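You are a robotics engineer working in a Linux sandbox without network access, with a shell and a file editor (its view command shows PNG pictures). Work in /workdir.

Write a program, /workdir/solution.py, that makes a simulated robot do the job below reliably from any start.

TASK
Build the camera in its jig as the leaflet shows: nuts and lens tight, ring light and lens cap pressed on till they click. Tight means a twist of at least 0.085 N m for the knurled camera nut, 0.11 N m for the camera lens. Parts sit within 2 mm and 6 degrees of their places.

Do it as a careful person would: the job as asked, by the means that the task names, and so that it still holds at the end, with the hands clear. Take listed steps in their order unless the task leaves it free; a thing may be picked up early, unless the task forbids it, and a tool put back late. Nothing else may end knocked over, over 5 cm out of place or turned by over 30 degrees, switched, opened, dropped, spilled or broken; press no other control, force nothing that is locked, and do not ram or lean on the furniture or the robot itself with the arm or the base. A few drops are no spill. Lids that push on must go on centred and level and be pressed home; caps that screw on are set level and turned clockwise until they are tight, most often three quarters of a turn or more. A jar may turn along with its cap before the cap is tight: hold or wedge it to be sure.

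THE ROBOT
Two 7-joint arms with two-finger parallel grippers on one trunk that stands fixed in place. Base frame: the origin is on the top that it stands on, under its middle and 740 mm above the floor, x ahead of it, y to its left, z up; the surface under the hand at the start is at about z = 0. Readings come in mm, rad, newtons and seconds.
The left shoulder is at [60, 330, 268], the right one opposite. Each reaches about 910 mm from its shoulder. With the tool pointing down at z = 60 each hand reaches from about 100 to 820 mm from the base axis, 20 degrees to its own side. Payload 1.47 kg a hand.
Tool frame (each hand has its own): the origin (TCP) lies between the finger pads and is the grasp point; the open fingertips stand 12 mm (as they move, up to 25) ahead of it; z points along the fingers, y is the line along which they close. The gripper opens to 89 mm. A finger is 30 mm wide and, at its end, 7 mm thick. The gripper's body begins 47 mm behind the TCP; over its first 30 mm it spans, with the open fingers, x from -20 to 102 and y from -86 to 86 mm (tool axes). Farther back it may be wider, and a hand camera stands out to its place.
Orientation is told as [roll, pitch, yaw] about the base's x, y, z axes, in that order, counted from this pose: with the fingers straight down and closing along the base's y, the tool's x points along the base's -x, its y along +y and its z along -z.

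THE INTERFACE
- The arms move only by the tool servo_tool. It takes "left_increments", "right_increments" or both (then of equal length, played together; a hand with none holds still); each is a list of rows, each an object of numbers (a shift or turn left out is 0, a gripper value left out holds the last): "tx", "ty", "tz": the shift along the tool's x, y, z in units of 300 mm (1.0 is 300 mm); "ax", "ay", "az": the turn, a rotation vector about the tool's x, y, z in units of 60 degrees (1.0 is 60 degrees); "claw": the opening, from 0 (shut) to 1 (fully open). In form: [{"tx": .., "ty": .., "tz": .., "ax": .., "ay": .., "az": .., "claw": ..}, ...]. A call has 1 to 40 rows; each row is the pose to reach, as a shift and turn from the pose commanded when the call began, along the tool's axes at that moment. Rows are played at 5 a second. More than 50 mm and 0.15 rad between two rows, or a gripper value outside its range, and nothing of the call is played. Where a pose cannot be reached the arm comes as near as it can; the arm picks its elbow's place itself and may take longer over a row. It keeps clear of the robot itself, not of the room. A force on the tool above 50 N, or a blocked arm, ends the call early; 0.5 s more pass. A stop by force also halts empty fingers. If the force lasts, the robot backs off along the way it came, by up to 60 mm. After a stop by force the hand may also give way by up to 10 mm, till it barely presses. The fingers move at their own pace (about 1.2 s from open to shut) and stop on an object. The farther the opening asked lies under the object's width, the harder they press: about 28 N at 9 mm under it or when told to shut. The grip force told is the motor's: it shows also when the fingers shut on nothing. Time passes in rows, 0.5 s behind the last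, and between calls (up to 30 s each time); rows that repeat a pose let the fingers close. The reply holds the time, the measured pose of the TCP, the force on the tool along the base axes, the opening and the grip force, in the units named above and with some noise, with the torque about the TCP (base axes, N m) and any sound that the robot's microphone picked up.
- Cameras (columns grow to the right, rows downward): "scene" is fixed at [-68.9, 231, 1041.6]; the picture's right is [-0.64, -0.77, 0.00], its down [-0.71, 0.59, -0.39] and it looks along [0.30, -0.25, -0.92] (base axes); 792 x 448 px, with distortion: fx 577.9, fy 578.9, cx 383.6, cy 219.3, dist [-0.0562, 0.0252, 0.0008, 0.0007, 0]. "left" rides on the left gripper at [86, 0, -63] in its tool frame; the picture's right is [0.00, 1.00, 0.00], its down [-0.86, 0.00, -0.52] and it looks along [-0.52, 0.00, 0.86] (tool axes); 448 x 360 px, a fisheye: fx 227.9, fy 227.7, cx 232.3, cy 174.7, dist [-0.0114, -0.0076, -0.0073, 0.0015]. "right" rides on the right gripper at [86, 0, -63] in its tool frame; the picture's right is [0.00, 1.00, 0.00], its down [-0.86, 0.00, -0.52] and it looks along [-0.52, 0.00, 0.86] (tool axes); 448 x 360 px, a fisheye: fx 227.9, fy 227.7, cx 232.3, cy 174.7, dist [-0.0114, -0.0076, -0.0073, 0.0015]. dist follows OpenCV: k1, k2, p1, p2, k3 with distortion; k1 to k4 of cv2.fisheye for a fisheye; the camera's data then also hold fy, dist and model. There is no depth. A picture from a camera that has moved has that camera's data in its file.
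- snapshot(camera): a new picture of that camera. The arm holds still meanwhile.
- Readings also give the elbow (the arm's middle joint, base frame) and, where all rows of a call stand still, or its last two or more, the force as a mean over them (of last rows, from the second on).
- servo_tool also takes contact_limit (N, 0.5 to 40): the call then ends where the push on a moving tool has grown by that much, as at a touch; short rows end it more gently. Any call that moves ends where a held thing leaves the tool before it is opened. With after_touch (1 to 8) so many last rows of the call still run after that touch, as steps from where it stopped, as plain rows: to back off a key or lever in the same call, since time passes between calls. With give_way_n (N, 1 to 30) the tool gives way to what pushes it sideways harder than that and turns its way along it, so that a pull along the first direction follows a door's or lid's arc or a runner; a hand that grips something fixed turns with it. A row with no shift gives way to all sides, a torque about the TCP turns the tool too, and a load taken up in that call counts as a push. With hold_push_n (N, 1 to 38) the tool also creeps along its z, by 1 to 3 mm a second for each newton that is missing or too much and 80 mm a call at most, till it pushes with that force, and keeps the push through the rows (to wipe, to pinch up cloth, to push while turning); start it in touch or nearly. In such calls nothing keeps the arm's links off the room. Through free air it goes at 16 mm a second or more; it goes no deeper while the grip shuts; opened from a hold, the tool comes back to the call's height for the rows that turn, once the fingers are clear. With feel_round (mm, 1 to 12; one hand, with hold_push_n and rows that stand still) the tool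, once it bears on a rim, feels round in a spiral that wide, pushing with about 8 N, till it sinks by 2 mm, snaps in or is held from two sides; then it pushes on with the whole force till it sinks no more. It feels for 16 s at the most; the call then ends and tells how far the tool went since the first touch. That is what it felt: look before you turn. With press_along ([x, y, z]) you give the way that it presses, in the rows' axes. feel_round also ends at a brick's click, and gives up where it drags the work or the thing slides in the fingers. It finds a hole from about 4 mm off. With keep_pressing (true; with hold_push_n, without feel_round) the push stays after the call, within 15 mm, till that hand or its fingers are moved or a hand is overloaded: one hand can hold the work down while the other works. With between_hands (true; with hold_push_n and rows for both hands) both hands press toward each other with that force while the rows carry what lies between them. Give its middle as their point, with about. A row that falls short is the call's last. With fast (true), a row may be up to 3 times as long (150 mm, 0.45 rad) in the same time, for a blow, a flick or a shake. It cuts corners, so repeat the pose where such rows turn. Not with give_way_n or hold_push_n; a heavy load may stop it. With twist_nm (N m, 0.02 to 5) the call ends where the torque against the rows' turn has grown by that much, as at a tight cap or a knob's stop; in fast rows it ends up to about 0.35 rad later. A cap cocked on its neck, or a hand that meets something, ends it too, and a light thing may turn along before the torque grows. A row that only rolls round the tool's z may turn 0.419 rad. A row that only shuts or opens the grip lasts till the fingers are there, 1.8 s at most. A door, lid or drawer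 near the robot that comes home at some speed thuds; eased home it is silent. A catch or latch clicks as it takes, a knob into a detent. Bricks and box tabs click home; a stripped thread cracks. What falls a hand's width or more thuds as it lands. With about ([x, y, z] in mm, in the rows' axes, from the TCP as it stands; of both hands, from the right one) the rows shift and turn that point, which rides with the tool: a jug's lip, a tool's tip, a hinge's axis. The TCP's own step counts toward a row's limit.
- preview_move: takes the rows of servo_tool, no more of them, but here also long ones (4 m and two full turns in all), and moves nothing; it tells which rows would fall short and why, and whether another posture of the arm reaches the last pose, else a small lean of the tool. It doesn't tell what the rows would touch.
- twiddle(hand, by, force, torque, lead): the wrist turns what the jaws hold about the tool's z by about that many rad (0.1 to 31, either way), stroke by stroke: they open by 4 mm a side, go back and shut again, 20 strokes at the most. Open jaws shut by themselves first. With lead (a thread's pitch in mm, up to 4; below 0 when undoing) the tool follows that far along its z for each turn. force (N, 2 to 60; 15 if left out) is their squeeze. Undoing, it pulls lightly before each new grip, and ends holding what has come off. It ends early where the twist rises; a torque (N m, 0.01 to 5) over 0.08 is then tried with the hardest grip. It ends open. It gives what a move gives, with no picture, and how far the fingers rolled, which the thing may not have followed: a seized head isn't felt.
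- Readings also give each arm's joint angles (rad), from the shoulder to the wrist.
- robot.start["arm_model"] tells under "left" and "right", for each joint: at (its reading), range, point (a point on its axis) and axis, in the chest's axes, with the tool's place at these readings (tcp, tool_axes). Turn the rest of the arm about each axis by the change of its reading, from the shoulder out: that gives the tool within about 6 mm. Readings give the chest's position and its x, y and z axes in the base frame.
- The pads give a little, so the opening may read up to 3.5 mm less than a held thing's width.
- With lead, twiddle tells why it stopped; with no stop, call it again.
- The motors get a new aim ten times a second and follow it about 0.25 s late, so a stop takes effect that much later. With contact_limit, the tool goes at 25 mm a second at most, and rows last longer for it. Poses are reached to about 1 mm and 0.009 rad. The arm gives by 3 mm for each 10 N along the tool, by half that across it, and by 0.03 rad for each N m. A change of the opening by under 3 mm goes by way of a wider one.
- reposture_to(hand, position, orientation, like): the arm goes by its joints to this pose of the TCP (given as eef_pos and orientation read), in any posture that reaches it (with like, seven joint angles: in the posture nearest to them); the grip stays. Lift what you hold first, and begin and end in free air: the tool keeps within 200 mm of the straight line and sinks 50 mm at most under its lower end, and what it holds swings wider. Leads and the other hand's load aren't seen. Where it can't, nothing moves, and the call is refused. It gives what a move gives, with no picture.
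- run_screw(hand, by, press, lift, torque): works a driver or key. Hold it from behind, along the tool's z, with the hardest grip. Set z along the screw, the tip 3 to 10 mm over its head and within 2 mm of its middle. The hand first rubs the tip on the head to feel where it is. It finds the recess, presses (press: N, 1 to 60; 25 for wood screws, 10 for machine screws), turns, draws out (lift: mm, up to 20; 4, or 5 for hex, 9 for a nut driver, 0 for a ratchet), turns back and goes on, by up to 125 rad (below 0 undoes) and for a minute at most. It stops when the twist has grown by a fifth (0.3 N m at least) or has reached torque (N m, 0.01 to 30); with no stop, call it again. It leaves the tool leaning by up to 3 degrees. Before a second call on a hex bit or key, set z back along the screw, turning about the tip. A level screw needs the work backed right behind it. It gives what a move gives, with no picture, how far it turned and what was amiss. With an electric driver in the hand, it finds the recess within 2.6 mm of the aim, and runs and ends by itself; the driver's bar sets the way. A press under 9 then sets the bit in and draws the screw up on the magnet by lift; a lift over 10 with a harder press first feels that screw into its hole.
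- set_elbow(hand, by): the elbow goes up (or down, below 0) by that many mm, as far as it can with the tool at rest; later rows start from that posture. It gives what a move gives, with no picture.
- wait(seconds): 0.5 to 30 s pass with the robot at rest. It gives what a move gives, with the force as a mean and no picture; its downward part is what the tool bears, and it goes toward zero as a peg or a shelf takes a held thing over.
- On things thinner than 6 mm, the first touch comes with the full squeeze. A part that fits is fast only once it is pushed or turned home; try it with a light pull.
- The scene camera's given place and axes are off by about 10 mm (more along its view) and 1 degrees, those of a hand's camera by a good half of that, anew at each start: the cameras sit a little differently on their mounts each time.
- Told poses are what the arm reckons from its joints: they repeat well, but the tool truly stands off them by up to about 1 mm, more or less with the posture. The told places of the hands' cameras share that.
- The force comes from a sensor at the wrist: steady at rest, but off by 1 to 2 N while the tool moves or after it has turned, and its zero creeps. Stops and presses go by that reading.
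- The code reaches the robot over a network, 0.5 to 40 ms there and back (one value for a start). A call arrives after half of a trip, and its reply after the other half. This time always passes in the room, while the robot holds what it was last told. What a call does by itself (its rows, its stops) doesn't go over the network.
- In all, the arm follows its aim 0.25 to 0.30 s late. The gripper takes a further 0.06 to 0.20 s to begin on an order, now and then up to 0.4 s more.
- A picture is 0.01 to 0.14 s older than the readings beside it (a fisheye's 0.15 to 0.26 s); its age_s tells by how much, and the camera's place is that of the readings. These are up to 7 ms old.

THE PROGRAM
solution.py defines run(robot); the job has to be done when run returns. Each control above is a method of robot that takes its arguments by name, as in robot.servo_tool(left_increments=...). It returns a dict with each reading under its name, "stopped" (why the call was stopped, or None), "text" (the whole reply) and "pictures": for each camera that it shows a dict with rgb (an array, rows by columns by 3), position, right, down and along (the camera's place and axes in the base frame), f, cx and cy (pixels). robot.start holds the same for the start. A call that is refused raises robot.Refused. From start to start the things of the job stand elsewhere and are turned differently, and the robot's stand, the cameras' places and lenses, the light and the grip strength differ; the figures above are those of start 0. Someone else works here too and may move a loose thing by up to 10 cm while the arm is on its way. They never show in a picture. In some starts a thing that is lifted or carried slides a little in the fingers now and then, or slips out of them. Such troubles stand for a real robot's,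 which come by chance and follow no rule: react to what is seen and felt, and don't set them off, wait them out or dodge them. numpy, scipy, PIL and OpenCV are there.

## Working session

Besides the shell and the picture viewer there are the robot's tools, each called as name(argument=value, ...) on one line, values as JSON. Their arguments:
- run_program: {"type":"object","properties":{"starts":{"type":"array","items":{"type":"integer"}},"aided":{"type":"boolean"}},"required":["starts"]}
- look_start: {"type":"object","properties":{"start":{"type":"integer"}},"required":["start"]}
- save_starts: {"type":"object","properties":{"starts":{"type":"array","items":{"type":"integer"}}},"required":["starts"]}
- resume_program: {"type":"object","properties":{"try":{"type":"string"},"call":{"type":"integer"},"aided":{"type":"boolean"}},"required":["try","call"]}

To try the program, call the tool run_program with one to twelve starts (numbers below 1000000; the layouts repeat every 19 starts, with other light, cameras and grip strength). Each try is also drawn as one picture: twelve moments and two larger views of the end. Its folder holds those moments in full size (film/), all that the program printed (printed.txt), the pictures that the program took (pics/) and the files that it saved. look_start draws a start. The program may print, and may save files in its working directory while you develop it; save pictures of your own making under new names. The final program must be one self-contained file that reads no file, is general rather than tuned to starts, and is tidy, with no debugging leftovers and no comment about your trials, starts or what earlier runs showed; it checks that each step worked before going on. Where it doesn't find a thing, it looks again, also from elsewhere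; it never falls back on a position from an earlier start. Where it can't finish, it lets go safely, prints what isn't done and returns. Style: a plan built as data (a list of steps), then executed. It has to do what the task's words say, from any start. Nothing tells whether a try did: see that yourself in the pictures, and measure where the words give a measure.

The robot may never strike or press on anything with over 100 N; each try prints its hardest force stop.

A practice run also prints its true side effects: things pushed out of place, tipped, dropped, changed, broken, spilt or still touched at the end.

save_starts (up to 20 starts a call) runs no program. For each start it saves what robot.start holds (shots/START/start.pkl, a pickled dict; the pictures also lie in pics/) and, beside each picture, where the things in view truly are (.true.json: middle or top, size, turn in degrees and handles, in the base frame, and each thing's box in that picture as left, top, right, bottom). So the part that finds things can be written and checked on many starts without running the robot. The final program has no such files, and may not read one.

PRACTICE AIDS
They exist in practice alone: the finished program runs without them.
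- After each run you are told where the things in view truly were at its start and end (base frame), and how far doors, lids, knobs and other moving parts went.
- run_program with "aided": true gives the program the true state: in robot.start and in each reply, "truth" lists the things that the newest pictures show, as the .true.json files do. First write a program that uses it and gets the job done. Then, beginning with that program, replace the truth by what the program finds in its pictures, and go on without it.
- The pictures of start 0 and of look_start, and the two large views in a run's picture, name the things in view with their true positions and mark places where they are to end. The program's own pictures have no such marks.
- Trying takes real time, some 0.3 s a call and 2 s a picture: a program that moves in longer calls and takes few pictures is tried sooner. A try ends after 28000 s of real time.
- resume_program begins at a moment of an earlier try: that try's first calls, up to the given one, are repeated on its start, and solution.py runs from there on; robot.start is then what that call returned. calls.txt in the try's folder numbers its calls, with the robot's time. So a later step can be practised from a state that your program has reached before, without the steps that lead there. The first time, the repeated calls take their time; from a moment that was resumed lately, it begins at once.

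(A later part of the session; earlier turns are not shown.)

View /workdir/pics/a.png

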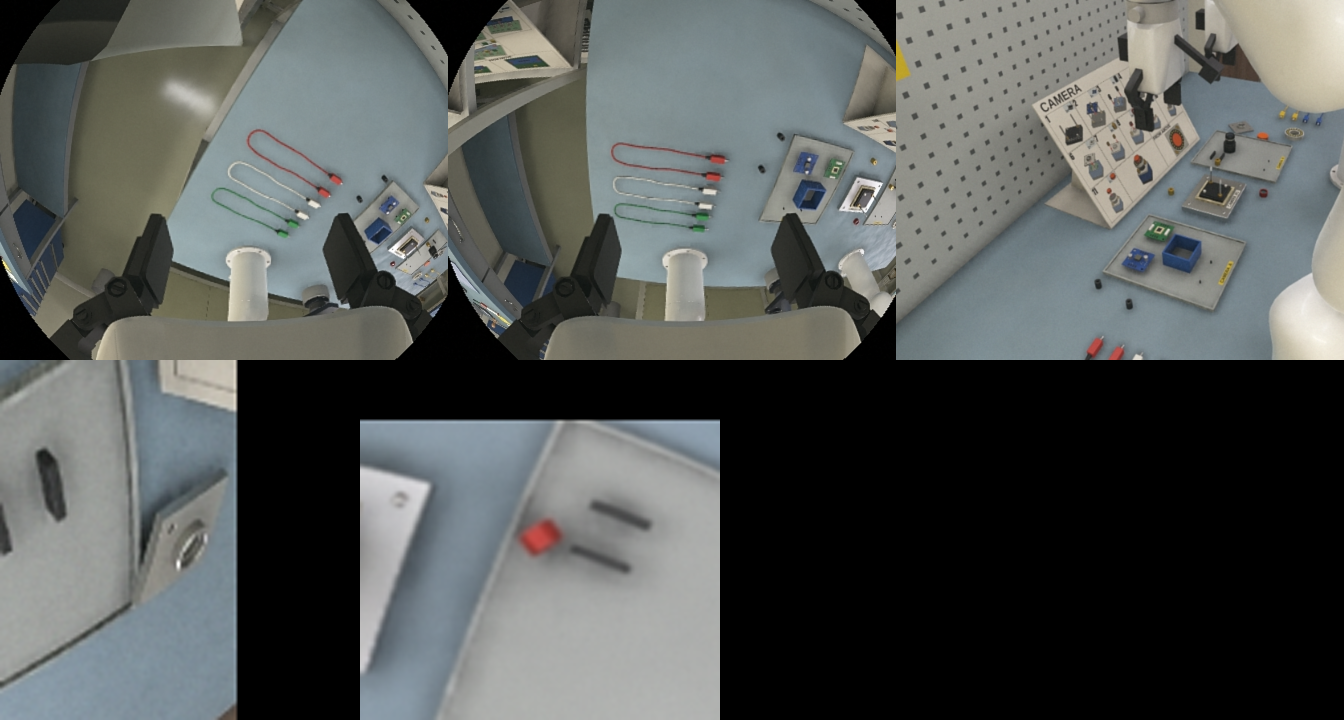

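```bash
cd /workdir; wc -l dev/src/*.py; cat dev/build.sh
```

```text
   81 dev/src/10_head.py
  207 dev/src/20_shapes.py
  215 dev/src/30_vision.py
  117 dev/src/35_find.py
  143 dev/src/36_bench.py
  195 dev/src/40_hand.py
   48 dev/src/50_calib.py
   74 dev/src/60_grasp.py
  337 dev/src/70_build.py
 1417 total
#!/bin/bash
# usage: build.sh [extra files...]  -> /workdir/solution.py
cd /workdir/dev; cat src/*.py "$@" > /workdir/solution.py
```

```bash
cd /workdir/dev/src; cat 10_head.py 20_shapes.py 30_vision.py
```

```text
"""Builds the camera in its jig, part by part, in the order of the leaflet (see PLAN).

Lengths are in mm, angles in rad; a pose is a 4 x 4 matrix in the base frame.
"""
import itertools
import math
import re
from collections import namedtuple
from contextlib import suppress
from dataclasses import dataclass, replace
from functools import cached_property, lru_cache

import cv2
import numpy as np
from numpy.linalg import inv, norm
from scipy.spatial.transform import Rotation


class Setback(Exception):
    """A try did not work out; the step may be tried again."""


# ---------------------------------------------------------------- geometry

X, Y, Z = np.eye(3)
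DOWN = np.diag([-1.0, 1.0, -1.0, 1.0])


def frame(position=(0, 0, 0), turn=(0, 0, 0)):
    pose = np.eye(4)
    pose[:3, :3] = Rotation.from_rotvec(turn).as_matrix()
    pose[:3, 3] = position
    return pose


def shift(x=0.0, y=0.0, z=0.0):
    return frame((x, y, z))


def spin(angle, axis=Z):
    return frame(turn=angle * axis)


def upright(position, yaw):
    """The tool's pose with the fingers straight down."""
    return frame(position) @ spin(yaw) @ DOWN


def apply(pose, points):
    return np.asarray(points, float) @ pose[:3, :3].T + pose[:3, 3]


def turn_of(pose):
    return Rotation.from_matrix(pose[:3, :3]).as_rotvec()


def heading(pose):
    """The turn of a pose about the vertical, its lean left aside."""
    return math.atan2(pose[1, 0] - pose[0, 1], pose[0, 0] + pose[1, 1])


def lean(pose):
    return math.acos(np.clip(pose[2, 2], -1, 1))


def wrap(angle, period=2 * math.pi):
    return (angle + period / 2) % period - period / 2


def between(start, end, step, turn_step):
    """Evenly spaced poses on the straight way from start to end."""
    move, turn = end[:3, 3] - start[:3, 3], turn_of(end @ inv(start))
    count = max(1, math.ceil(max(norm(move) / step, norm(turn) / turn_step)))
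    poses = []
    for share in np.arange(1, count + 1) / count:
        pose = frame(turn=share * turn) @ start
        pose[:3, 3] = start[:3, 3] + share * move
        poses.append(pose)
    return poses


# ---------------------------------------------------------------- shapes

# An upright box, rod or opening. 'tone' is the way its colour differs from what lies round it (None:
# any way); 'edges' names those that pictures show well: its outline along the 'top' rim, the 'foot'
# and the 'sides', and the 'crease' of the top rim that faces the camera.
Solid = namedtuple('Solid', 'shape x y half bottom top tone edges')

OUTLINE, RIM = 'top foot sides', 'top crease'
BRIGHT, DARK, PAPER = (1, 1, 1), (-1, -1, -1), (1, 0.8, 0.5)
BRASS, ORANGE, RED = (0.7, 0.2, -1), (1, -0.4, -1), (0.6, -1, -1)
GREEN, BLUE = (-1, 0.2, -0.6), (-1, -0.6, 0.8)
BARE, TRAY_GREY = (1.03, 1.0, 0.98), (1.13, 1.05, 0.99)  # colours against that of the table
MIDDLE, STUDS, POSTS = (0, 0), ((19, -19), (-19, 19)), ((19, 19), (-19, -19))
STUD_TOP = 78.0
OPEN = 88.9  # the gap between the open fingers
PLAY = 8.0   # how much wider than a part they are set to go round it
PAD = 15.6   # half the width of a finger pad


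def box(half_x, half_y, bottom, top, tone=None, edges='', at=MIDDLE):
    return Solid('box', *at, (half_x, half_y), bottom, top, tone, edges)


def rod(radius, bottom, top, tone=None, edges='', at=MIDDLE):
    return Solid('rod', *at, (radius, radius), bottom, top, tone, edges)


def hole(radius, top, tone=DARK, at=MIDDLE):
    return rod(radius, top, top, tone, 'top', at)


def moved(solids, x, y, z):
    return [s._replace(x=s.x + x, y=s.y + y, bottom=s.bottom + z, top=s.top + z) for s in solids]


def skin(solids, pitch):
    """Points all over the faces of solids, at most pitch apart."""
    points = []
    for solid in (solid for solid in solids if solid.top > solid.bottom):
        spans = [(-half, half) for half in solid.half] + [(solid.bottom, solid.top)]
        axes = [np.linspace(low, high, 2 + int((high - low) / pitch)) for low, high in spans]
        for across in range(3):
            faces = [axis[[0, -1]] if k == across else axis for k, axis in enumerate(axes)]
            grid = np.stack(np.meshgrid(*faces), -1).reshape(-1, 3)
            if solid.shape == 'rod':
                grid[:, :2] /= np.maximum(norm(grid[:, :2], axis=1) / solid.half[0], 1)[:, None]
            points.append(grid + [solid.x, solid.y, 0])
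    return np.vstack(points)


def fingertip(gap):
    """How far the fingertips stand ahead of the TCP: they swing on links 55 mm long."""
    return math.sqrt(55 ** 2 - (gap / 2 - 9) ** 2) - 30


def fingers(gap):
    """The fingers in the tool frame."""
    tip, inner = fingertip(gap), gap / 2
    return [box(half_x, half_y, tip - 40, tip - short, at=(0, side * (inner + out)))
            for half_x, half_y, short, out in ((PAD, 3.4, 0, 3.4), (11, 3, 6, 9.5)) for side in (1, -1)]


def palm(gap):
    """The finger links, the gripper's body and the wrist in the tool frame."""
    tip, inner = fingertip(gap), gap / 2
    solids = [box(21, 50, -62, -47), box(38, 52, -150, -62), rod(43, -290, -150)]
    for side in (1, -1):
        solids += [box(15, 13, tip - 75, tip - 38, at=(0, side * (inner + 14))),
                   box(8, 12, tip - 85, tip - 50, at=(0, side * min(inner + 38, 74)))]
    return solids


HAND_CAMERA = [box(17, 16, -88, -47, at=(86, 0)), box(22, 8, -120, -75, at=(58, 0))]

# Where a part is gripped: its width there, the heights between which the pads can bear on it, the
# height that the fingertips best reach down to, how many ways round it can be gripped, and the
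# height that the fingertips have to stay above.
Grip = namedtuple('Grip', 'width low high bite ways floor', defaults=(24, -99))


@dataclass(eq=False)
class Part:
    """A kind of thing; its frame lies in the middle of its underside."""
    name: str
    solids: list
    sides: int = 0       # how many times a turn it looks the same; 0 if it is round
    rings: list = ()     # how it looks from above: inner radius, outer radius, colour against the table's
    grip: Grip = None
    ends: int = 0        # if it can lie on its side: on how many of its ends it may be stood

    @property
    def height(self):
        return max(solid.top for solid in self.solids)

    @property
    def radius(self):
        return max(self.solids[0].half)

    @cached_property
    def points(self):
        return skin(self.solids, 0.7).astype(np.float32)

    @cached_property
    def outline(self):
        return skin(self.solids, 4.0)


@dataclass(eq=False)
class Thing:
    part: Part
    pose: np.ndarray

    @property
    def middle(self):
        return apply(self.pose, self.part.height / 2 * Z)

    @property
    def lying(self):
        return lean(self.pose) > 1


def board(tone):
    return [box(24, 24, 0, 1.6, tone, OUTLINE)] + [hole(2.5, 1.6, None, at) for at in STUDS]


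ARM_FOOT = Part('arm', [rod(66, 0, 12), rod(50, 0, 300)])
MAST = Part('mast', [rod(48, 0, 45), box(35, 22, 45, 100, at=(25, 0)), rod(16, 0, 500)])
BACK = ([box(29.2, 29.2, 16, 27.4, DARK, 'top'), box(25.7, 25.7, 27, 31)]
        + [rod(3, 31, 35, BRIGHT, RIM, at) for at in POSTS]
        + [rod(4.5, 31, 35, BRASS, RIM, at) for at in STUDS]
        + [rod(1.9, 35, STUD_TOP, None, 'sides', at) for at in STUDS])
NEST = [box(54.2, 67.3, 0, 15.5, None, RIM), box(35.2, 35.2, 16, 22.5, BRASS, 'top')]
JIG = Part('jig', NEST + BACK, 2, [(0, 22, (0.46, 0.42, 0.40)), (42, 52, (1.34, 1.2, 1.11))])
TRAY_PINS = [(-66, 43), (-66, -12), (-73.5, 7), (-73.5, 51)]
TRAY_LABEL = [(-103, y) for y in range(-24, 25, 8)]
TRAY = Part(
    'tray', [box(115, 92, 0, 5), box(115, 92, 9, 9, None, 'top'), box(5.5, 29, 5, 5, BRASS, 'top', (-103, 0))]
    + [box(1.5, 92, 5, 9, at=(x, 0)) for x in (113.5, -113.5)]
    + [box(115, 1.5, 5, 9, at=(0, y)) for y in (90.5, -90.5)]
    + [rod(2, 5, 11, at=at) for at in TRAY_PINS], 1)
RIB = Part('tray rib', [box(3, 17, 5, 15)])
RIB_PLACES = [shift(x, y) for x in (51, 75.5) for y in (43, -43)]  # a tray has some of them
LEAFLET = Part('leaflet', [box(148.5, 210, -4, 0, PAPER, OUTLINE, (148.5, 0))], 1)
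LEAFLET_LEAN = shift(z=5) @ spin(-math.radians(60), Y)

POWER_BOARD = Part(
    'power board', board(BLUE) + [box(6, 6, 1.6, 7)]
    + [rod(4, 1.6, 11.3, PAPER, RIM, at) for at in ((15, 4), (-15, -4))], 2,
    [(0, 21, (0.56, 0.60, 0.80))], Grip(48, 0, 1.6, -2.2, 4))
SENSOR_BOARD = Part(
    'sensor board', board(GREEN) + [box(8, 9, 1.6, 4.4, PAPER, RIM)]
    + [box(2.5, 9, 1.6, 6.1, BRIGHT, 'top', (x, 0)) for x in (18.3, -18.3)], 2,
    [(10, 24, (0.72, 0.86, 0.66))], Grip(48, 0, 1.6, -2.5, 4))
SPACER = Part(
    'spacer', [rod(5.9, 0, 16, DARK, OUTLINE), hole(3, 16)], 0,
    [(0, 4.5, (0.40, 0.38, 0.37))], Grip(12, 0, 16, 7), ends=2)
SHELL = Part(
    'shell', [box(29, 29, 0, 34, BLUE, OUTLINE), box(26, 26, 34, 34, DARK, 'top')], 4,
    [(0, 18, (0.53, 0.53, 0.55)), (24, 33, (0.39, 0.45, 0.58))], Grip(58, 0, 34, 15, 4))
PLATE = Part(
    'front plate', [box(29, 29, 0, 5.8, None, RIM), rod(12.7, 5.8, 12.8), hole(10.9, 12.8, None)]
    + [hole(2.5, 5.8, DARK, at) for at in STUDS], 2,
    [(0, 5, (0.6, 0.55, 0.52)), (15, 26, (1.5, 1.35, 1.25))], Grip(25.4, 6, 13, 7.2, floor=7))
NUT = Part(
    'nut', [rod(7, 0, 14.8, BRASS, OUTLINE), hole(2.2, 14.8)], 0,
    [(0, 5.5, (1.3, 0.98, 0.48))], Grip(14, 0, 15, 5.5), ends=2)
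FILTER = Part(
    'infrared filter', [rod(9.9, 0, 12, RED, OUTLINE + ' crease'), hole(7.4, 12, (-1, 0, 0))], 0,
    [(6, 10, (0.85, 0.55, 0.52))], Grip(20, 0, 12, 6), ends=1)
LENS = Part(
    'lens', [rod(16.5, 0, 25, DARK, OUTLINE), rod(12.6, 25, 49.5, DARK, 'top sides')], 0,
    [(0, 13, (0.35, 0.33, 0.31))], Grip(33, 0, 25, 16), ends=1)
RING = Part(
    'ring light', [rod(27, 0, 12.3, BRIGHT, RIM), hole(24.8, 12.3), hole(16, 12.3, BRIGHT), hole(13.1, 12.3)], 0,
    [(0, 11, (0.61, 0.58, 0.55)), (17, 24, (1.02, 0.86, 0.59))], Grip(54, 0, 12, 3))
CAP = Part(
    'lens cap', [rod(15.8, 0, 11.8, ORANGE, OUTLINE + ' crease')], 0,
    [(0, 12, (1.72, 0.79, 0.44))], Grip(32, 0, 12, 3))


# ---------------------------------------------------------------- the plan

# A step brings a part down at a place on the camera back, from the height at which its underside
# first meets the build ('entry') to the one at which it sits ('seat'); 'finish' makes it fast.
Step = namedtuple('Step', 'part at entry seat finish', defaults=(None,))
# A thread: the travel that it takes up, its pitch, the twist that counts as tight (N m), and the
# height on the part that the fingertips reach down to while they turn it.
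Thread = namedtuple('Thread', 'travel pitch tight bite')
# A press fit: the gap between the fingertips that press it on till it clicks.
Click = namedtuple('Click', 'gap')

PLAN = [
    Step(POWER_BOARD, MIDDLE, STUD_TOP, 35.0),
    Step(SPACER, STUDS[0], STUD_TOP, 36.6),
    Step(SPACER, STUDS[1], STUD_TOP, 36.6),
    Step(SENSOR_BOARD, MIDDLE, STUD_TOP, 52.6),
    Step(SHELL, MIDDLE, STUD_TOP, 28.0),
    Step(PLATE, MIDDLE, STUD_TOP, 62.0),
    Step(NUT, STUDS[0], STUD_TOP, 68.0, Thread(4.5, 0.7, 0.085, 10.0)),
    Step(NUT, STUDS[1], STUD_TOP, 68.0, Thread(4.5, 0.7, 0.085, 10.0)),
    Step(FILTER, MIDDLE, 75.0, 71.0),
    Step(LENS, MIDDLE, 83.0, 68.0, Thread(2.3, 0.8, 0.11, 18.5)),
    Step(RING, MIDDLE, 118.0, 94.0, Click(36.0)),
    Step(CAP, MIDDLE, 118.0, 110.0, Click(10.0)),
]


# ---------------------------------------------------------------- measuring in pictures

CAMERA_PLACE = np.array([86.0, 0.0, -63.0])
CAMERA_AXES = np.array([[0.0, 1.0, 0.0], [-0.8557, 0.0, -0.5174], [-0.5174, 0.0, 0.8557]])


class View:
    """A picture from a hand's camera, with the tool's pose and the finger gap at that moment."""

    def __init__(self, picture, tool, gap, mount):
        self.image = picture['rgb'].astype(np.float32)
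        self.centre = np.array([picture['cx'], picture['cy']])
        self.focal = np.array([picture['f'], picture['fy']])
        self.warp = np.r_[np.asarray(picture['dist'])[3::-1], 1.0]
        self.tool, self.gap = tool, gap
        self.remount(mount)

    def remount(self, mount):
        """Corrects the camera's seat on the hand by a shift and a turn."""
        self.mount = mount
        self.eye = apply(self.tool, CAMERA_PLACE + mount[:3])
        self.axes = frame(turn=mount[3:])[:3, :3] @ CAMERA_AXES @ self.tool[:3, :3].T

    def project(self, points):
        local = (points - self.eye) @ self.axes.T
        off = norm(local[..., :2], axis=-1) + 1e-9
        angle = np.arctan2(off, local[..., 2])
        scale = angle * np.polyval(self.warp, np.minimum(angle, 1.3) ** 2) / off
        return self.centre + self.focal * local[..., :2] * scale[..., None]

    def sample(self, pixels):
        pixels = pixels.astype(np.float32)
        return cv2.remap(self.image, pixels[..., 0], pixels[..., 1], cv2.INTER_CUBIC)

    def sees(self, points, others=()):
        """Which points lie in the picture, hidden neither by the hand nor by other things."""
        pixels = self.project(points)
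        size = np.array(self.image.shape[1::-1])
        seen = ((pixels > 3) & (pixels < size - 4)).all(-1) & (norm(pixels - size / 2, axis=-1) < 0.49 * size[0])
        hand = fingers(self.gap) + palm(self.gap), self.tool
        for solids, pose in [hand] + [(thing.part.solids, thing.pose) for thing in others]:
            back = inv(pose)
            seen[seen] = ~hidden(apply(back, points[seen]), apply(back, self.eye), solids)
        return seen


def hidden(points, eye, solids, slack=0.25):
    """Which points have one of the solids between them and the eye."""
    blocked = np.zeros(len(points), bool)
    ray = eye - points
    ray = np.where(np.abs(ray) < 1e-9, 1e-9, ray)
    for solid in solids:
        if solid.top == solid.bottom:
            continue
        origin = points - [solid.x, solid.y, (solid.bottom + solid.top) / 2]
        half = np.array([*solid.half, (solid.top - solid.bottom) / 2]) - slack
        first, second = (-half - origin) / ray, (half - origin) / ray
        enter = np.maximum(np.minimum(first, second).max(1), 0)
        leave = np.minimum(np.maximum(first, second).min(1), 1)
        if solid.shape == 'rod':
            flat = (ray[:, :2] ** 2).sum(1)
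            middle = -(origin[:, :2] * ray[:, :2]).sum(1) / flat
            chord = np.sqrt(np.maximum(middle ** 2 - ((origin[:, :2] ** 2).sum(1) - half[0] ** 2) / flat, 0))
            enter, leave = np.maximum(enter, middle - chord), np.minimum(leave, middle + chord)
        blocked |= leave > enter
    return blocked


def perimeter(solid, pitch):
    """Points round a solid at height 0, with their outward normals."""
    if solid.shape == 'rod':
        count = int(np.clip(2 * math.pi * solid.half[0] / pitch, 20, 72))
        angle = np.arange(count) * 2 * math.pi / count
        normals = np.c_[np.cos(angle), np.sin(angle), 0 * angle]
        return normals * solid.half[0] + [solid.x, solid.y, 0], normals
    points, normals = [], []
    half = np.array([*solid.half, 0])
    for normal in (X, Y, -X, -Y):
        along = np.cross(Z, normal)
        length = np.abs(along) @ half
        steps = np.linspace(0.8 - length, length - 0.8, int(np.clip(length / pitch, 2, 50)))
        points.append(normal * half + steps[:, None] * along)
        normals.append(np.tile(normal, (len(steps), 1)))
    return np.vstack(points) + [solid.x, solid.y, 0], np.vstack(normals)


def edge_points(solids, eye):
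    """The edges that show from the eye, as rows of: point, direction, way inward, tone."""
    rows = []

    def add(points, *columns, where=slice(None)):
        rows.append(np.hstack([np.broadcast_to(c, points.shape) for c in (points, *columns)])[where])

    for solid in (solid for solid in solids if solid.edges):
        points, normals = perimeter(solid, 1.2)
        along = np.cross(Z, normals)
        facing = (((eye - points) * normals).sum(1) > 0) & (solid.top > solid.bottom)
        above, below = eye[2] > solid.top, eye[2] < solid.bottom
        tone = np.zeros(3) if solid.tone is None else np.array(solid.tone) / norm(solid.tone)
        if 'top' in solid.edges:
            add(points + solid.top * Z, along, -normals if above else -Z, tone, where=facing != above)
        if 'crease' in solid.edges:
            add(points + solid.top * Z, along, -normals, 0 * tone, where=facing & above)
        if 'foot' in solid.edges:
            add(points + solid.bottom * Z, along, -normals if below else Z, tone, where=facing != below)
        axis, radius = np.array([solid.x, solid.y, 0]), solid.half[0]
        away = (eye - axis)[:2]
        if 'sides' in solid.edges and solid.shape == 'rod' and norm(away) > 1.3 * radius + 0.1 * abs(eye[2]):
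            heights = np.arange(solid.bottom + 0.7, solid.top - 0.5, 1.4)
            for side in (1, -1):
                angle = math.atan2(away[1], away[0]) + side * math.acos(radius / norm(away))
                normal = np.array([math.cos(angle), math.sin(angle), 0])
                add(axis + radius * normal + heights[:, None] * Z, Z, -normal, tone)
    rows = np.vstack(rows)
    return rows[~hidden(rows[:, :3], eye, solids)]


Marks = namedtuple('Marks', 'points normals pixels weights')


def shown_edges(view, solids, pose, others=()):
    """The model's edge points in sight, with their tones, pixels and outward normals in the picture."""
    rows = edge_points(solids, apply(inv(pose), view.eye))
    points, directions, inward, tones = np.hsplit(rows[view.sees(apply(pose, rows[:, :3]), others)], 4)
    pixels = view.project(apply(pose, points))
    along = view.project(apply(pose, points + 0.1 * directions)) - pixels
    normals = along[:, ::-1] * [1, -1] / (norm(along, axis=1)[:, None] + 1e-12)
    normals[((view.project(apply(pose, points + 0.1 * inward)) - pixels) * normals).sum(1) > 0] *= -1
    return points, tones, pixels, normals


def contrast(slope, tones):
    """How strongly colour steps (points x samples x 3) speak for edges of these tones."""
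    return np.where(tones.any(1)[:, None], (slope * tones[:, None]).sum(2), norm(slope, axis=2))


def search(views, solids, poses, reach, step):
    """Tries the poses, shifted by up to reach along x, y and z; gives the best one and its score."""
    axes = [np.arange(-(r // step), r // step + 1) * step for r in reach]
    offsets = np.stack(np.meshgrid(*axes), -1).reshape(-1, 3).astype(np.float32)
    totals, counts = np.zeros((len(poses), len(offsets))), np.zeros((len(poses), 1))
    for view in views:
        blur = max(0.7, 0.55 * step * view.focal[0] / norm(view.eye - poses[0][:3, 3]))
        soft = cv2.GaussianBlur(view.image, (0, 0), blur)
        slopes = [cv2.Sobel(soft, cv2.CV_32F, *order) * (-0.31 * blur) for order in ((1, 0), (0, 1))]
        for index, pose in enumerate(poses):
            edges = shown_edges(view, solids, pose)
            points, tones, _, normals = (column[::1 + len(edges[0]) // 130] for column in edges)
            if len(points):
                pixels = view.project(apply(pose, points)[:, None] + offsets).astype(np.float32)
                slope = sum(cv2.remap(slopes[k], pixels, None, cv2.INTER_LINEAR) * normals[:, k, None, None]
                            for k in (0, 1))
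                totals[index] += np.tanh(contrast(slope, tones) / 30).sum(0)
                counts[index] += len(points)
    scores = totals / np.maximum(counts, 15)
    index, best = np.unravel_index(scores.argmax(), scores.shape)
    return frame(offsets[best]) @ poses[index], float(scores[index, best])


def find_edges(view, solids, pose, span, others):
    """For each edge point of the model, the best edge in the picture within span pixels across it."""
    points, tones, pixels, normals = shown_edges(view, solids, pose, others)
    if not len(points):
        return Marks(points, normals, pixels, np.zeros(0))
    along = normals[:, ::-1] * [1, -1]
    offsets = np.arange(-span - 1, span + 1.01, 0.25)
    line = pixels[:, None] + offsets[:, None] * normals[:, None]
    profile = sum(view.sample(line + aside * along[:, None]) for aside in (-0.8, 0, 0.8)) / 3
    signal, offsets = contrast(profile[:, :-6] - profile[:, 6:], tones), offsets[4:-4]
    before, here, after = signal[:, :-2], signal[:, 1:-1], signal[:, 2:]
    peaks = np.maximum(here, 0) * (here >= before) * (here > after)
    best = np.arange(len(points)), (np.sqrt(peaks) * np.exp(-(offsets / span) ** 2)).argmax(1)
    bend = np.minimum(before[best] - 2 * here[best] + after[best], -1e-6)
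    found = offsets[best[1]] + 0.125 * np.clip((before[best] - after[best]) / bend, -1, 1)
    return Marks(points, normals, pixels + found[:, None] * normals, np.clip((peaks[best] - 4) / 16, 0, 1))


def align(views, solids, pose, doubt, spans=(5, 3, 2, 2), others=()):
    """Fits a model's edges to the views; gives its pose and the share of its edges that match.

    doubt: how far the pose may be off, as shifts along and turns about its own axes; six more
    numbers let the camera's mount, which the views share, be fitted as well.
    """
    doubt = np.array(doubt, float)
    mount, state = views[0].mount, np.zeros(len(doubt))

    def pose_at(state):
        change = state * doubt
        if len(change) > 6:
            for view in views:
                view.remount(mount + change[6:])
        return pose @ frame(change[:3], change[3:6])

    def misses(state):
        trial = pose_at(state)
        return np.concatenate([((view.project(apply(trial, m.points)) - m.pixels) * m.normals).sum(1)
                               for view, m in zip(views, marks)])

    for span in spans:
        trial = pose_at(state)
        marks = [find_edges(view, solids, trial, span, others) for view in views]
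        weights = np.concatenate([m.weights for m in marks])
        if len(weights) < 8:
            return trial, 0.0
        miss = misses(state)
        slopes = np.array([(misses(state + 1e-3 * unit) - miss) / 1e-3 for unit in np.eye(len(state))]).T
        step = 0 * state
        for scale in np.maximum(span * 0.6 ** np.arange(8), 0.4):
            trust = 2 * weights / (1 + ((miss + slopes @ step) / scale) ** 2) ** 2
            step = -np.linalg.solve(slopes.T @ (slopes * trust[:, None]) + np.eye(len(state)),
                                    slopes.T @ (trust * miss) + state)
        state = state + step
    return pose_at(state), float(np.mean(weights * (np.abs(misses(state)) < 0.7)))
```

```bash
cd /workdir/dev/src; cat 35_find.py 36_bench.py
```

```text
# ---------------------------------------------------------------- finding things

FIELD = np.array([[-20.0, 650.0], [-660.0, 660.0]])  # the stretch of table that is mapped, in x and y


class Overhead:
    """The table as seen from straight above, pieced together from views; bare table has the colour 1."""
    CELL = 2.0

    def __init__(self, views, others):
        x, y = (np.arange(low, high, self.CELL) for low, high in FIELD)
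        self.places = np.stack(np.meshgrid(x, y, 10.0, indexing='ij'), -1)[:, :, 0]
        coarse = self.places[::2, ::2]
        total, cover = 1e-4, 1e-4
        for view in views:
            seen = view.sees(coarse.reshape(-1, 3), others).reshape(coarse.shape[:2])
            weight = cv2.erode(seen * (400 / norm(coarse - view.eye, axis=2)) ** 8, None)
            weight = cv2.resize(weight, (len(y), len(x)))[..., None]
            table = np.median(view.image[20:230:3, 90:360:3], axis=(0, 1))
            total, cover = total + weight * view.sample(view.project(self.places)) / table, cover + weight
        self.colour = np.maximum(total / cover, 0.05).astype(np.float32)

    def mean(self, inner, outer):
        """For each place, the logarithm of the mean colour in a ring round it."""
        steps = np.arange(-(outer // self.CELL), outer // self.CELL + 1) * self.CELL
        distance = np.hypot(*np.meshgrid(steps, steps))
        ring = ((distance >= inner) & (distance <= outer)).astype(np.float32)
        return np.log(cv2.filter2D(self.colour, -1, ring / ring.sum()))

    def spots(self, part):
        """The middles of the patches that look like the part, each with how unlike it is; the likeliest first."""
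        rings = [*part.rings, (1.25 * part.radius + 4, 1.25 * part.radius + 10, BARE)]
        seen = np.stack([self.mean(inner, outer) for inner, outer, _ in rings], 2)
        wanted = np.log([colour for _, _, colour in rings])
        pattern = wanted - wanted.mean(0)
        pattern -= 0.6 * pattern.mean(1, keepdims=True)
        strength = (seen * pattern).sum((2, 3)) / (wanted * pattern).sum()
        size = 2 * int(0.7 * part.radius / self.CELL) + 1
        peaks = (strength == cv2.dilate(strength, np.ones((size, size)))) & (strength > 0.4)
        ratio = seen[peaks] - wanted
        unlike = np.hypot(ratio.std(2) / 0.06, ratio.mean(2) / 0.22).mean(1)
        return [(self.places[peaks][k] * [1, 1, 0], unlike[k]) for k in np.argsort(unlike) if unlike[k] < 2.8]

    def oddities(self):
        """The places that are too colourful or too bright for bare table."""
        ratio = self.mean(0, 3) - np.log(BARE)
        return self.places[(ratio.std(2) > 0.15) | (ratio.mean(2) > 0.33)]

    def bare(self, places):
        """Whether each of the places looks like the bare floor of a tray."""
        cells = np.clip(np.rint((places[:, :2] - FIELD[:, 0]) / self.CELL), 0, np.subtract(self.colour.shape[:2], 1))
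        ratio = np.log(self.colour[tuple(cells.astype(int).T)] / TRAY_GREY)
        return (ratio.std(1) < 0.05) & (ratio.mean(1) > -0.2)


def nearest_views(views, place, others, count):
    seeing = [view for view in views if view.sees(np.array([place + 15 * Z]), others)[0]]
    return sorted(seeing, key=lambda view: norm(view.eye - place))[:count]


def turns(period, radius, step):
    count = math.ceil(period * radius / (2 * step))
    return [spin(period * k / count) for k in range(count)]


def locate(views, part, place, others=()):
    """The pose of a thing that stands or lies near the place, and how well it matches."""
    step = float(np.clip(part.radius / 9, 2, 8))
    reach, rise = 4 * step, 8 if part.grip else 0

    def fit(stances):
        poses = [frame(place + rise * Z) @ stance for stance in stances]
        pose, _ = search(views, part.solids, poses, (reach, reach, rise), step)
        return refine(views, part, pose, step, others)

    pose, match = fit(turns(2 * math.pi / part.sides, part.radius, step) if part.sides else [np.eye(4)])
    if part.ends and match < 0.6:
        on_its_side = shift(z=part.radius) @ spin(math.pi / 2, Y) @ shift(z=-part.height / 2)
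        lying = fit([turn @ on_its_side for turn in turns(2 * math.pi, max(part.height / 2, 2 * step), step)])
        if lying[1] > match + 0.15:
            return lying
    return pose, match


def refine(views, part, pose, slack, others=()):
    """Improves a pose that is right to within slack. A broad part may lean on something."""
    lying, turn = lean(pose) > 1, slack / part.radius
    middle = frame(apply(pose, part.height / 2 * Z))

    def fit(start, changes, *tilts):
        poses = [middle @ change @ inv(middle) @ start for change in changes]
        best, _ = search(views, part.solids, poses, (slack, slack, slack if part.grip else 0), slack / 2)
        doubt = [2, 2, 2 if part.grip else 1e-3, *tilts, 0.05 if part.sides else 1e-4]
        return align(views, part.solids, best, doubt, (3, 2, 2), others)

    swings = [spin(angle) for angle in ((-turn, 0, turn) if part.sides or lying else (0,))]
    if lying:
        return fit(pose, swings, 0.1, 0.01)
    level = fit(frame(pose[:3, 3]) @ spin(heading(pose)), swings, 1e-4, 1e-4)
    if not part.grip or part.radius < 15:
        return level
    tilts = [frame(turn=(x, y, 0)) for x, y in itertools.product((-0.24, -0.12, 0, 0.12, 0.24), repeat=2)]
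    leaning = fit(level[0], tilts, 0.1, 0.1)
    return leaning if lean(leaning[0]) > 0.045 and leaning[1] > level[1] + 0.04 else level


def sweep(views, part, stance, place, reach, others):
    """The pose of a large thing that faces the robot somewhere about the place, and how well it matches."""
    views = sorted(views, key=lambda view: norm(view.eye - place))[:6]
    yaw = 0.0
    for step, swings in ((8.0, np.arange(-6, 7) * 0.07), (2.0, np.arange(-2, 3) * 0.02)):
        poses = [frame(place) @ spin(yaw + swing) @ stance for swing in swings]
        pose, _ = search(views, part.solids, poses, (*reach, 0), step)
        place, yaw, reach = (pose @ inv(stance))[:3, 3], heading(pose), (step, step)
    return align(views, part.solids, pose, [2, 2, 1e-3, 1e-4, 1e-4, 0.02], (3, 2, 2), others)


# ---------------------------------------------------------------- what stands on the table

class Bench:
    """The things on the table, as far as they have been seen."""

    def __init__(self, shoulders):
        self.robot = [Thing(ARM_FOOT, shift(x, y)) for x, y, _ in shoulders] + [Thing(MAST, np.eye(4))]
        self.jig = None      # with all that has been built in it
        self.loose = []
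        self.clutter = np.zeros((0, 3))  # points on what is of no known kind
        self.duds = []       # places where a part was thought to be, but was not

    @property
    def things(self):
        return self.robot + [self.jig] + self.loose

    def besides(self, thing):
        return [other for other in self.things if other is not thing]

    def taken(self, part, place):
        """Whether something known leaves no room for such a part at this place."""
        for thing in self.things:
            x, y, _ = np.abs(apply(spin(-heading(thing.pose)), place - thing.pose[:3, 3]))
            if thing.part is LEAFLET:
                near = place[0] > thing.pose[0, 3] + 10 and y < 210
            elif thing is self.jig:
                near = max(x, y) < 38
            elif thing.part is RIB:
                near = part.radius < 20 and x < 5 and y < 19
            else:
                near = thing.part is not TRAY and norm((place - thing.middle)[:2]) < thing.part.radius + part.radius / 2
            if near:
                return True
        return False

    def find(self, views, overhead, part):
        """Looks for one more part of this kind. The marks in a tray and duds are believed last."""
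        decoys = self.duds + [apply(tray.pose, (*at, 0)) for tray in self.loose if tray.part is TRAY
                              for at in TRAY_PINS + TRAY_LABEL]
        spots = [(unlike + 1.5 * any(norm((place - decoy)[:2]) < 7 for decoy in decoys), place)
                 for place, unlike in overhead.spots(part)[:40] if not self.taken(part, place)]
        best, best_score = None, 0.2
        for unlike, place in sorted(spots, key=lambda spot: spot[0])[:6]:
            near = nearest_views(views, place, self.things, 4)
            if near and best_score < min(0.5, 0.85 - 0.15 * unlike):
                pose, match = locate(near, part, place, self.things)
                thing = Thing(part, pose)
                score = match - 0.15 * unlike - 0.1 * thing.lying
                if score > best_score and not self.taken(part, thing.middle):
                    best, best_score = thing, score
        if best:
            self.loose.append(best)

    def find_furniture(self, views):
        """Starts the chart afresh, with the leaflet behind the jig and the trays beside it."""
        self.loose = []
        for part, stance, offset, reach in ((LEAFLET, LEAFLET_LEAN, 190 * X, (110, 170)),
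                                            (TRAY, np.eye(4), 220 * Y, (100, 80)),
                                            (TRAY, np.eye(4), -220 * Y, (100, 80))):
            pose, match = sweep(views, part, stance, self.jig.pose[:3, 3] + offset, reach, self.things)
            if match > 0.25:
                self.loose.append(Thing(part, pose))

    def chart(self, views, parts):
        """Finds all things afresh; of these parts, the large before the small."""
        self.find_furniture(views)
        overhead = Overhead(views, self.robot + [thing for thing in self.loose if thing.part is LEAFLET])
        for rib in [tray.pose @ place for tray in self.loose if tray.part is TRAY for place in RIB_PLACES]:
            if sum(overhead.bare(apply(rib, [(x, y, 0) for x in (-3, -1, 1, 3)])).all() for y in range(-12, 13, 4)) < 2:
                self.loose.append(Thing(RIB, rib))
        for part in sorted(parts, key=lambda part: -part.radius):
            self.find(views, overhead, part)
        odd = overhead.oddities()
        for thing in self.loose:
            if thing.part.grip:
                odd = odd[norm((odd - thing.middle)[:, :2], axis=1) > 1.5 * thing.part.radius + thing.part.height / 2]
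        self.clutter = odd + 5 * Z


@lru_cache
def hand_points(gap, tip_gap):
    """Points on the fingers, set to gap but reaching as deep as at tip_gap, and on the rest of the hand."""
    deeper = (fingertip(tip_gap) - fingertip(gap)) * Z
    return skin(fingers(gap), 2.5) + deeper, skin(palm(gap) + HAND_CAMERA, 9.0)


class Relief:
    """How high things stand over each square millimetre of the table."""
    SIZE = (FIELD[:, 1] - FIELD[:, 0]).astype(int)

    def __init__(self, bench, without=None):
        self.known = np.zeros(self.SIZE, np.float32)
        for thing in bench.besides(without):
            points = apply(thing.pose, thing.part.points)
            # Higher up, the robot keeps clear of itself.
            heights = np.minimum(points[:, 2], 105) if thing in bench.robot else points[:, 2]
            np.maximum.at(self.known, self.cells(points), heights.astype(np.float32))
        self.all = self.known.copy()
        cells = self.cells(bench.clutter)
        self.all[cells] = np.maximum(self.all[cells], bench.clutter[:, 2])
        self.grown = {}

    def cells(self, points):
        return tuple(np.clip(np.rint(points[:, :2] - FIELD[:, 0]).astype(int), 0, self.SIZE - 1).T)

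    def clearance(self, points, margin):
        """How far the points stand above all that lies within the margin of them."""
        if margin not in self.grown:
            disc = cv2.getStructuringElement(cv2.MORPH_ELLIPSE, (2 * margin + 1,) * 2)
            self.grown[margin] = cv2.dilate(self.all if margin > 1 else self.known, disc)
        return float((points[:, 2] - self.grown[margin][self.cells(points)]).min())

    def headroom(self, tool, load, room, floor=0):
        """How far the tool has to be raised for the hand and its load to have this room, and to be over the floor."""
        if load:
            points = [*hand_points(load.part.grip.width, load.part.grip.width), apply(load.pose, load.part.outline)]
        else:
            points = [*hand_points(OPEN, 30), hand_points(50, 30)[0], hand_points(10, 30)[0]]
        points = apply(tool, np.vstack(points))
        return max(room - self.clearance(points, 12), floor - points[:, 2].min())

    def grounded(self, thing):
        """The thing's pose with its height put right by what it rests on."""
        points = apply(thing.pose, thing.part.outline)
        air = float((points[:, 2] - self.known[self.cells(0.9 * points + 0.1 * thing.middle)]).min())
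        return shift(z=-air) @ thing.pose if abs(air) < 6 else thing.pose

    def crowding(self, tool, width):
        """What it costs to bring the hand down to the pose, open for this width: the less room, the more."""
        tips, body = (apply(tool, points) for points in hand_points(width + PLAY, width))
        for margin, cost in ((6, 0.0), (3, 0.4), (1, 1.2)):
            if self.clearance(tips, margin) > 1 and self.clearance(body, 12 if margin == 6 else 6) > 4:
                return cost
        return math.inf

    def free_spots(self, radius):
        """Places, 25 mm apart, with level ground or tray floor all round."""
        rough = (cv2.morphologyEx(self.all, cv2.MORPH_GRADIENT, np.ones((3, 3))) > 1) | (self.all > 7)
        room = cv2.distanceTransform((~rough).astype(np.uint8), cv2.DIST_L2, 5)
        cells = np.argwhere(room[::25, ::25] > radius) * 25
        return np.c_[cells + FIELD[:, 0], self.all[tuple(cells.T)]]
```

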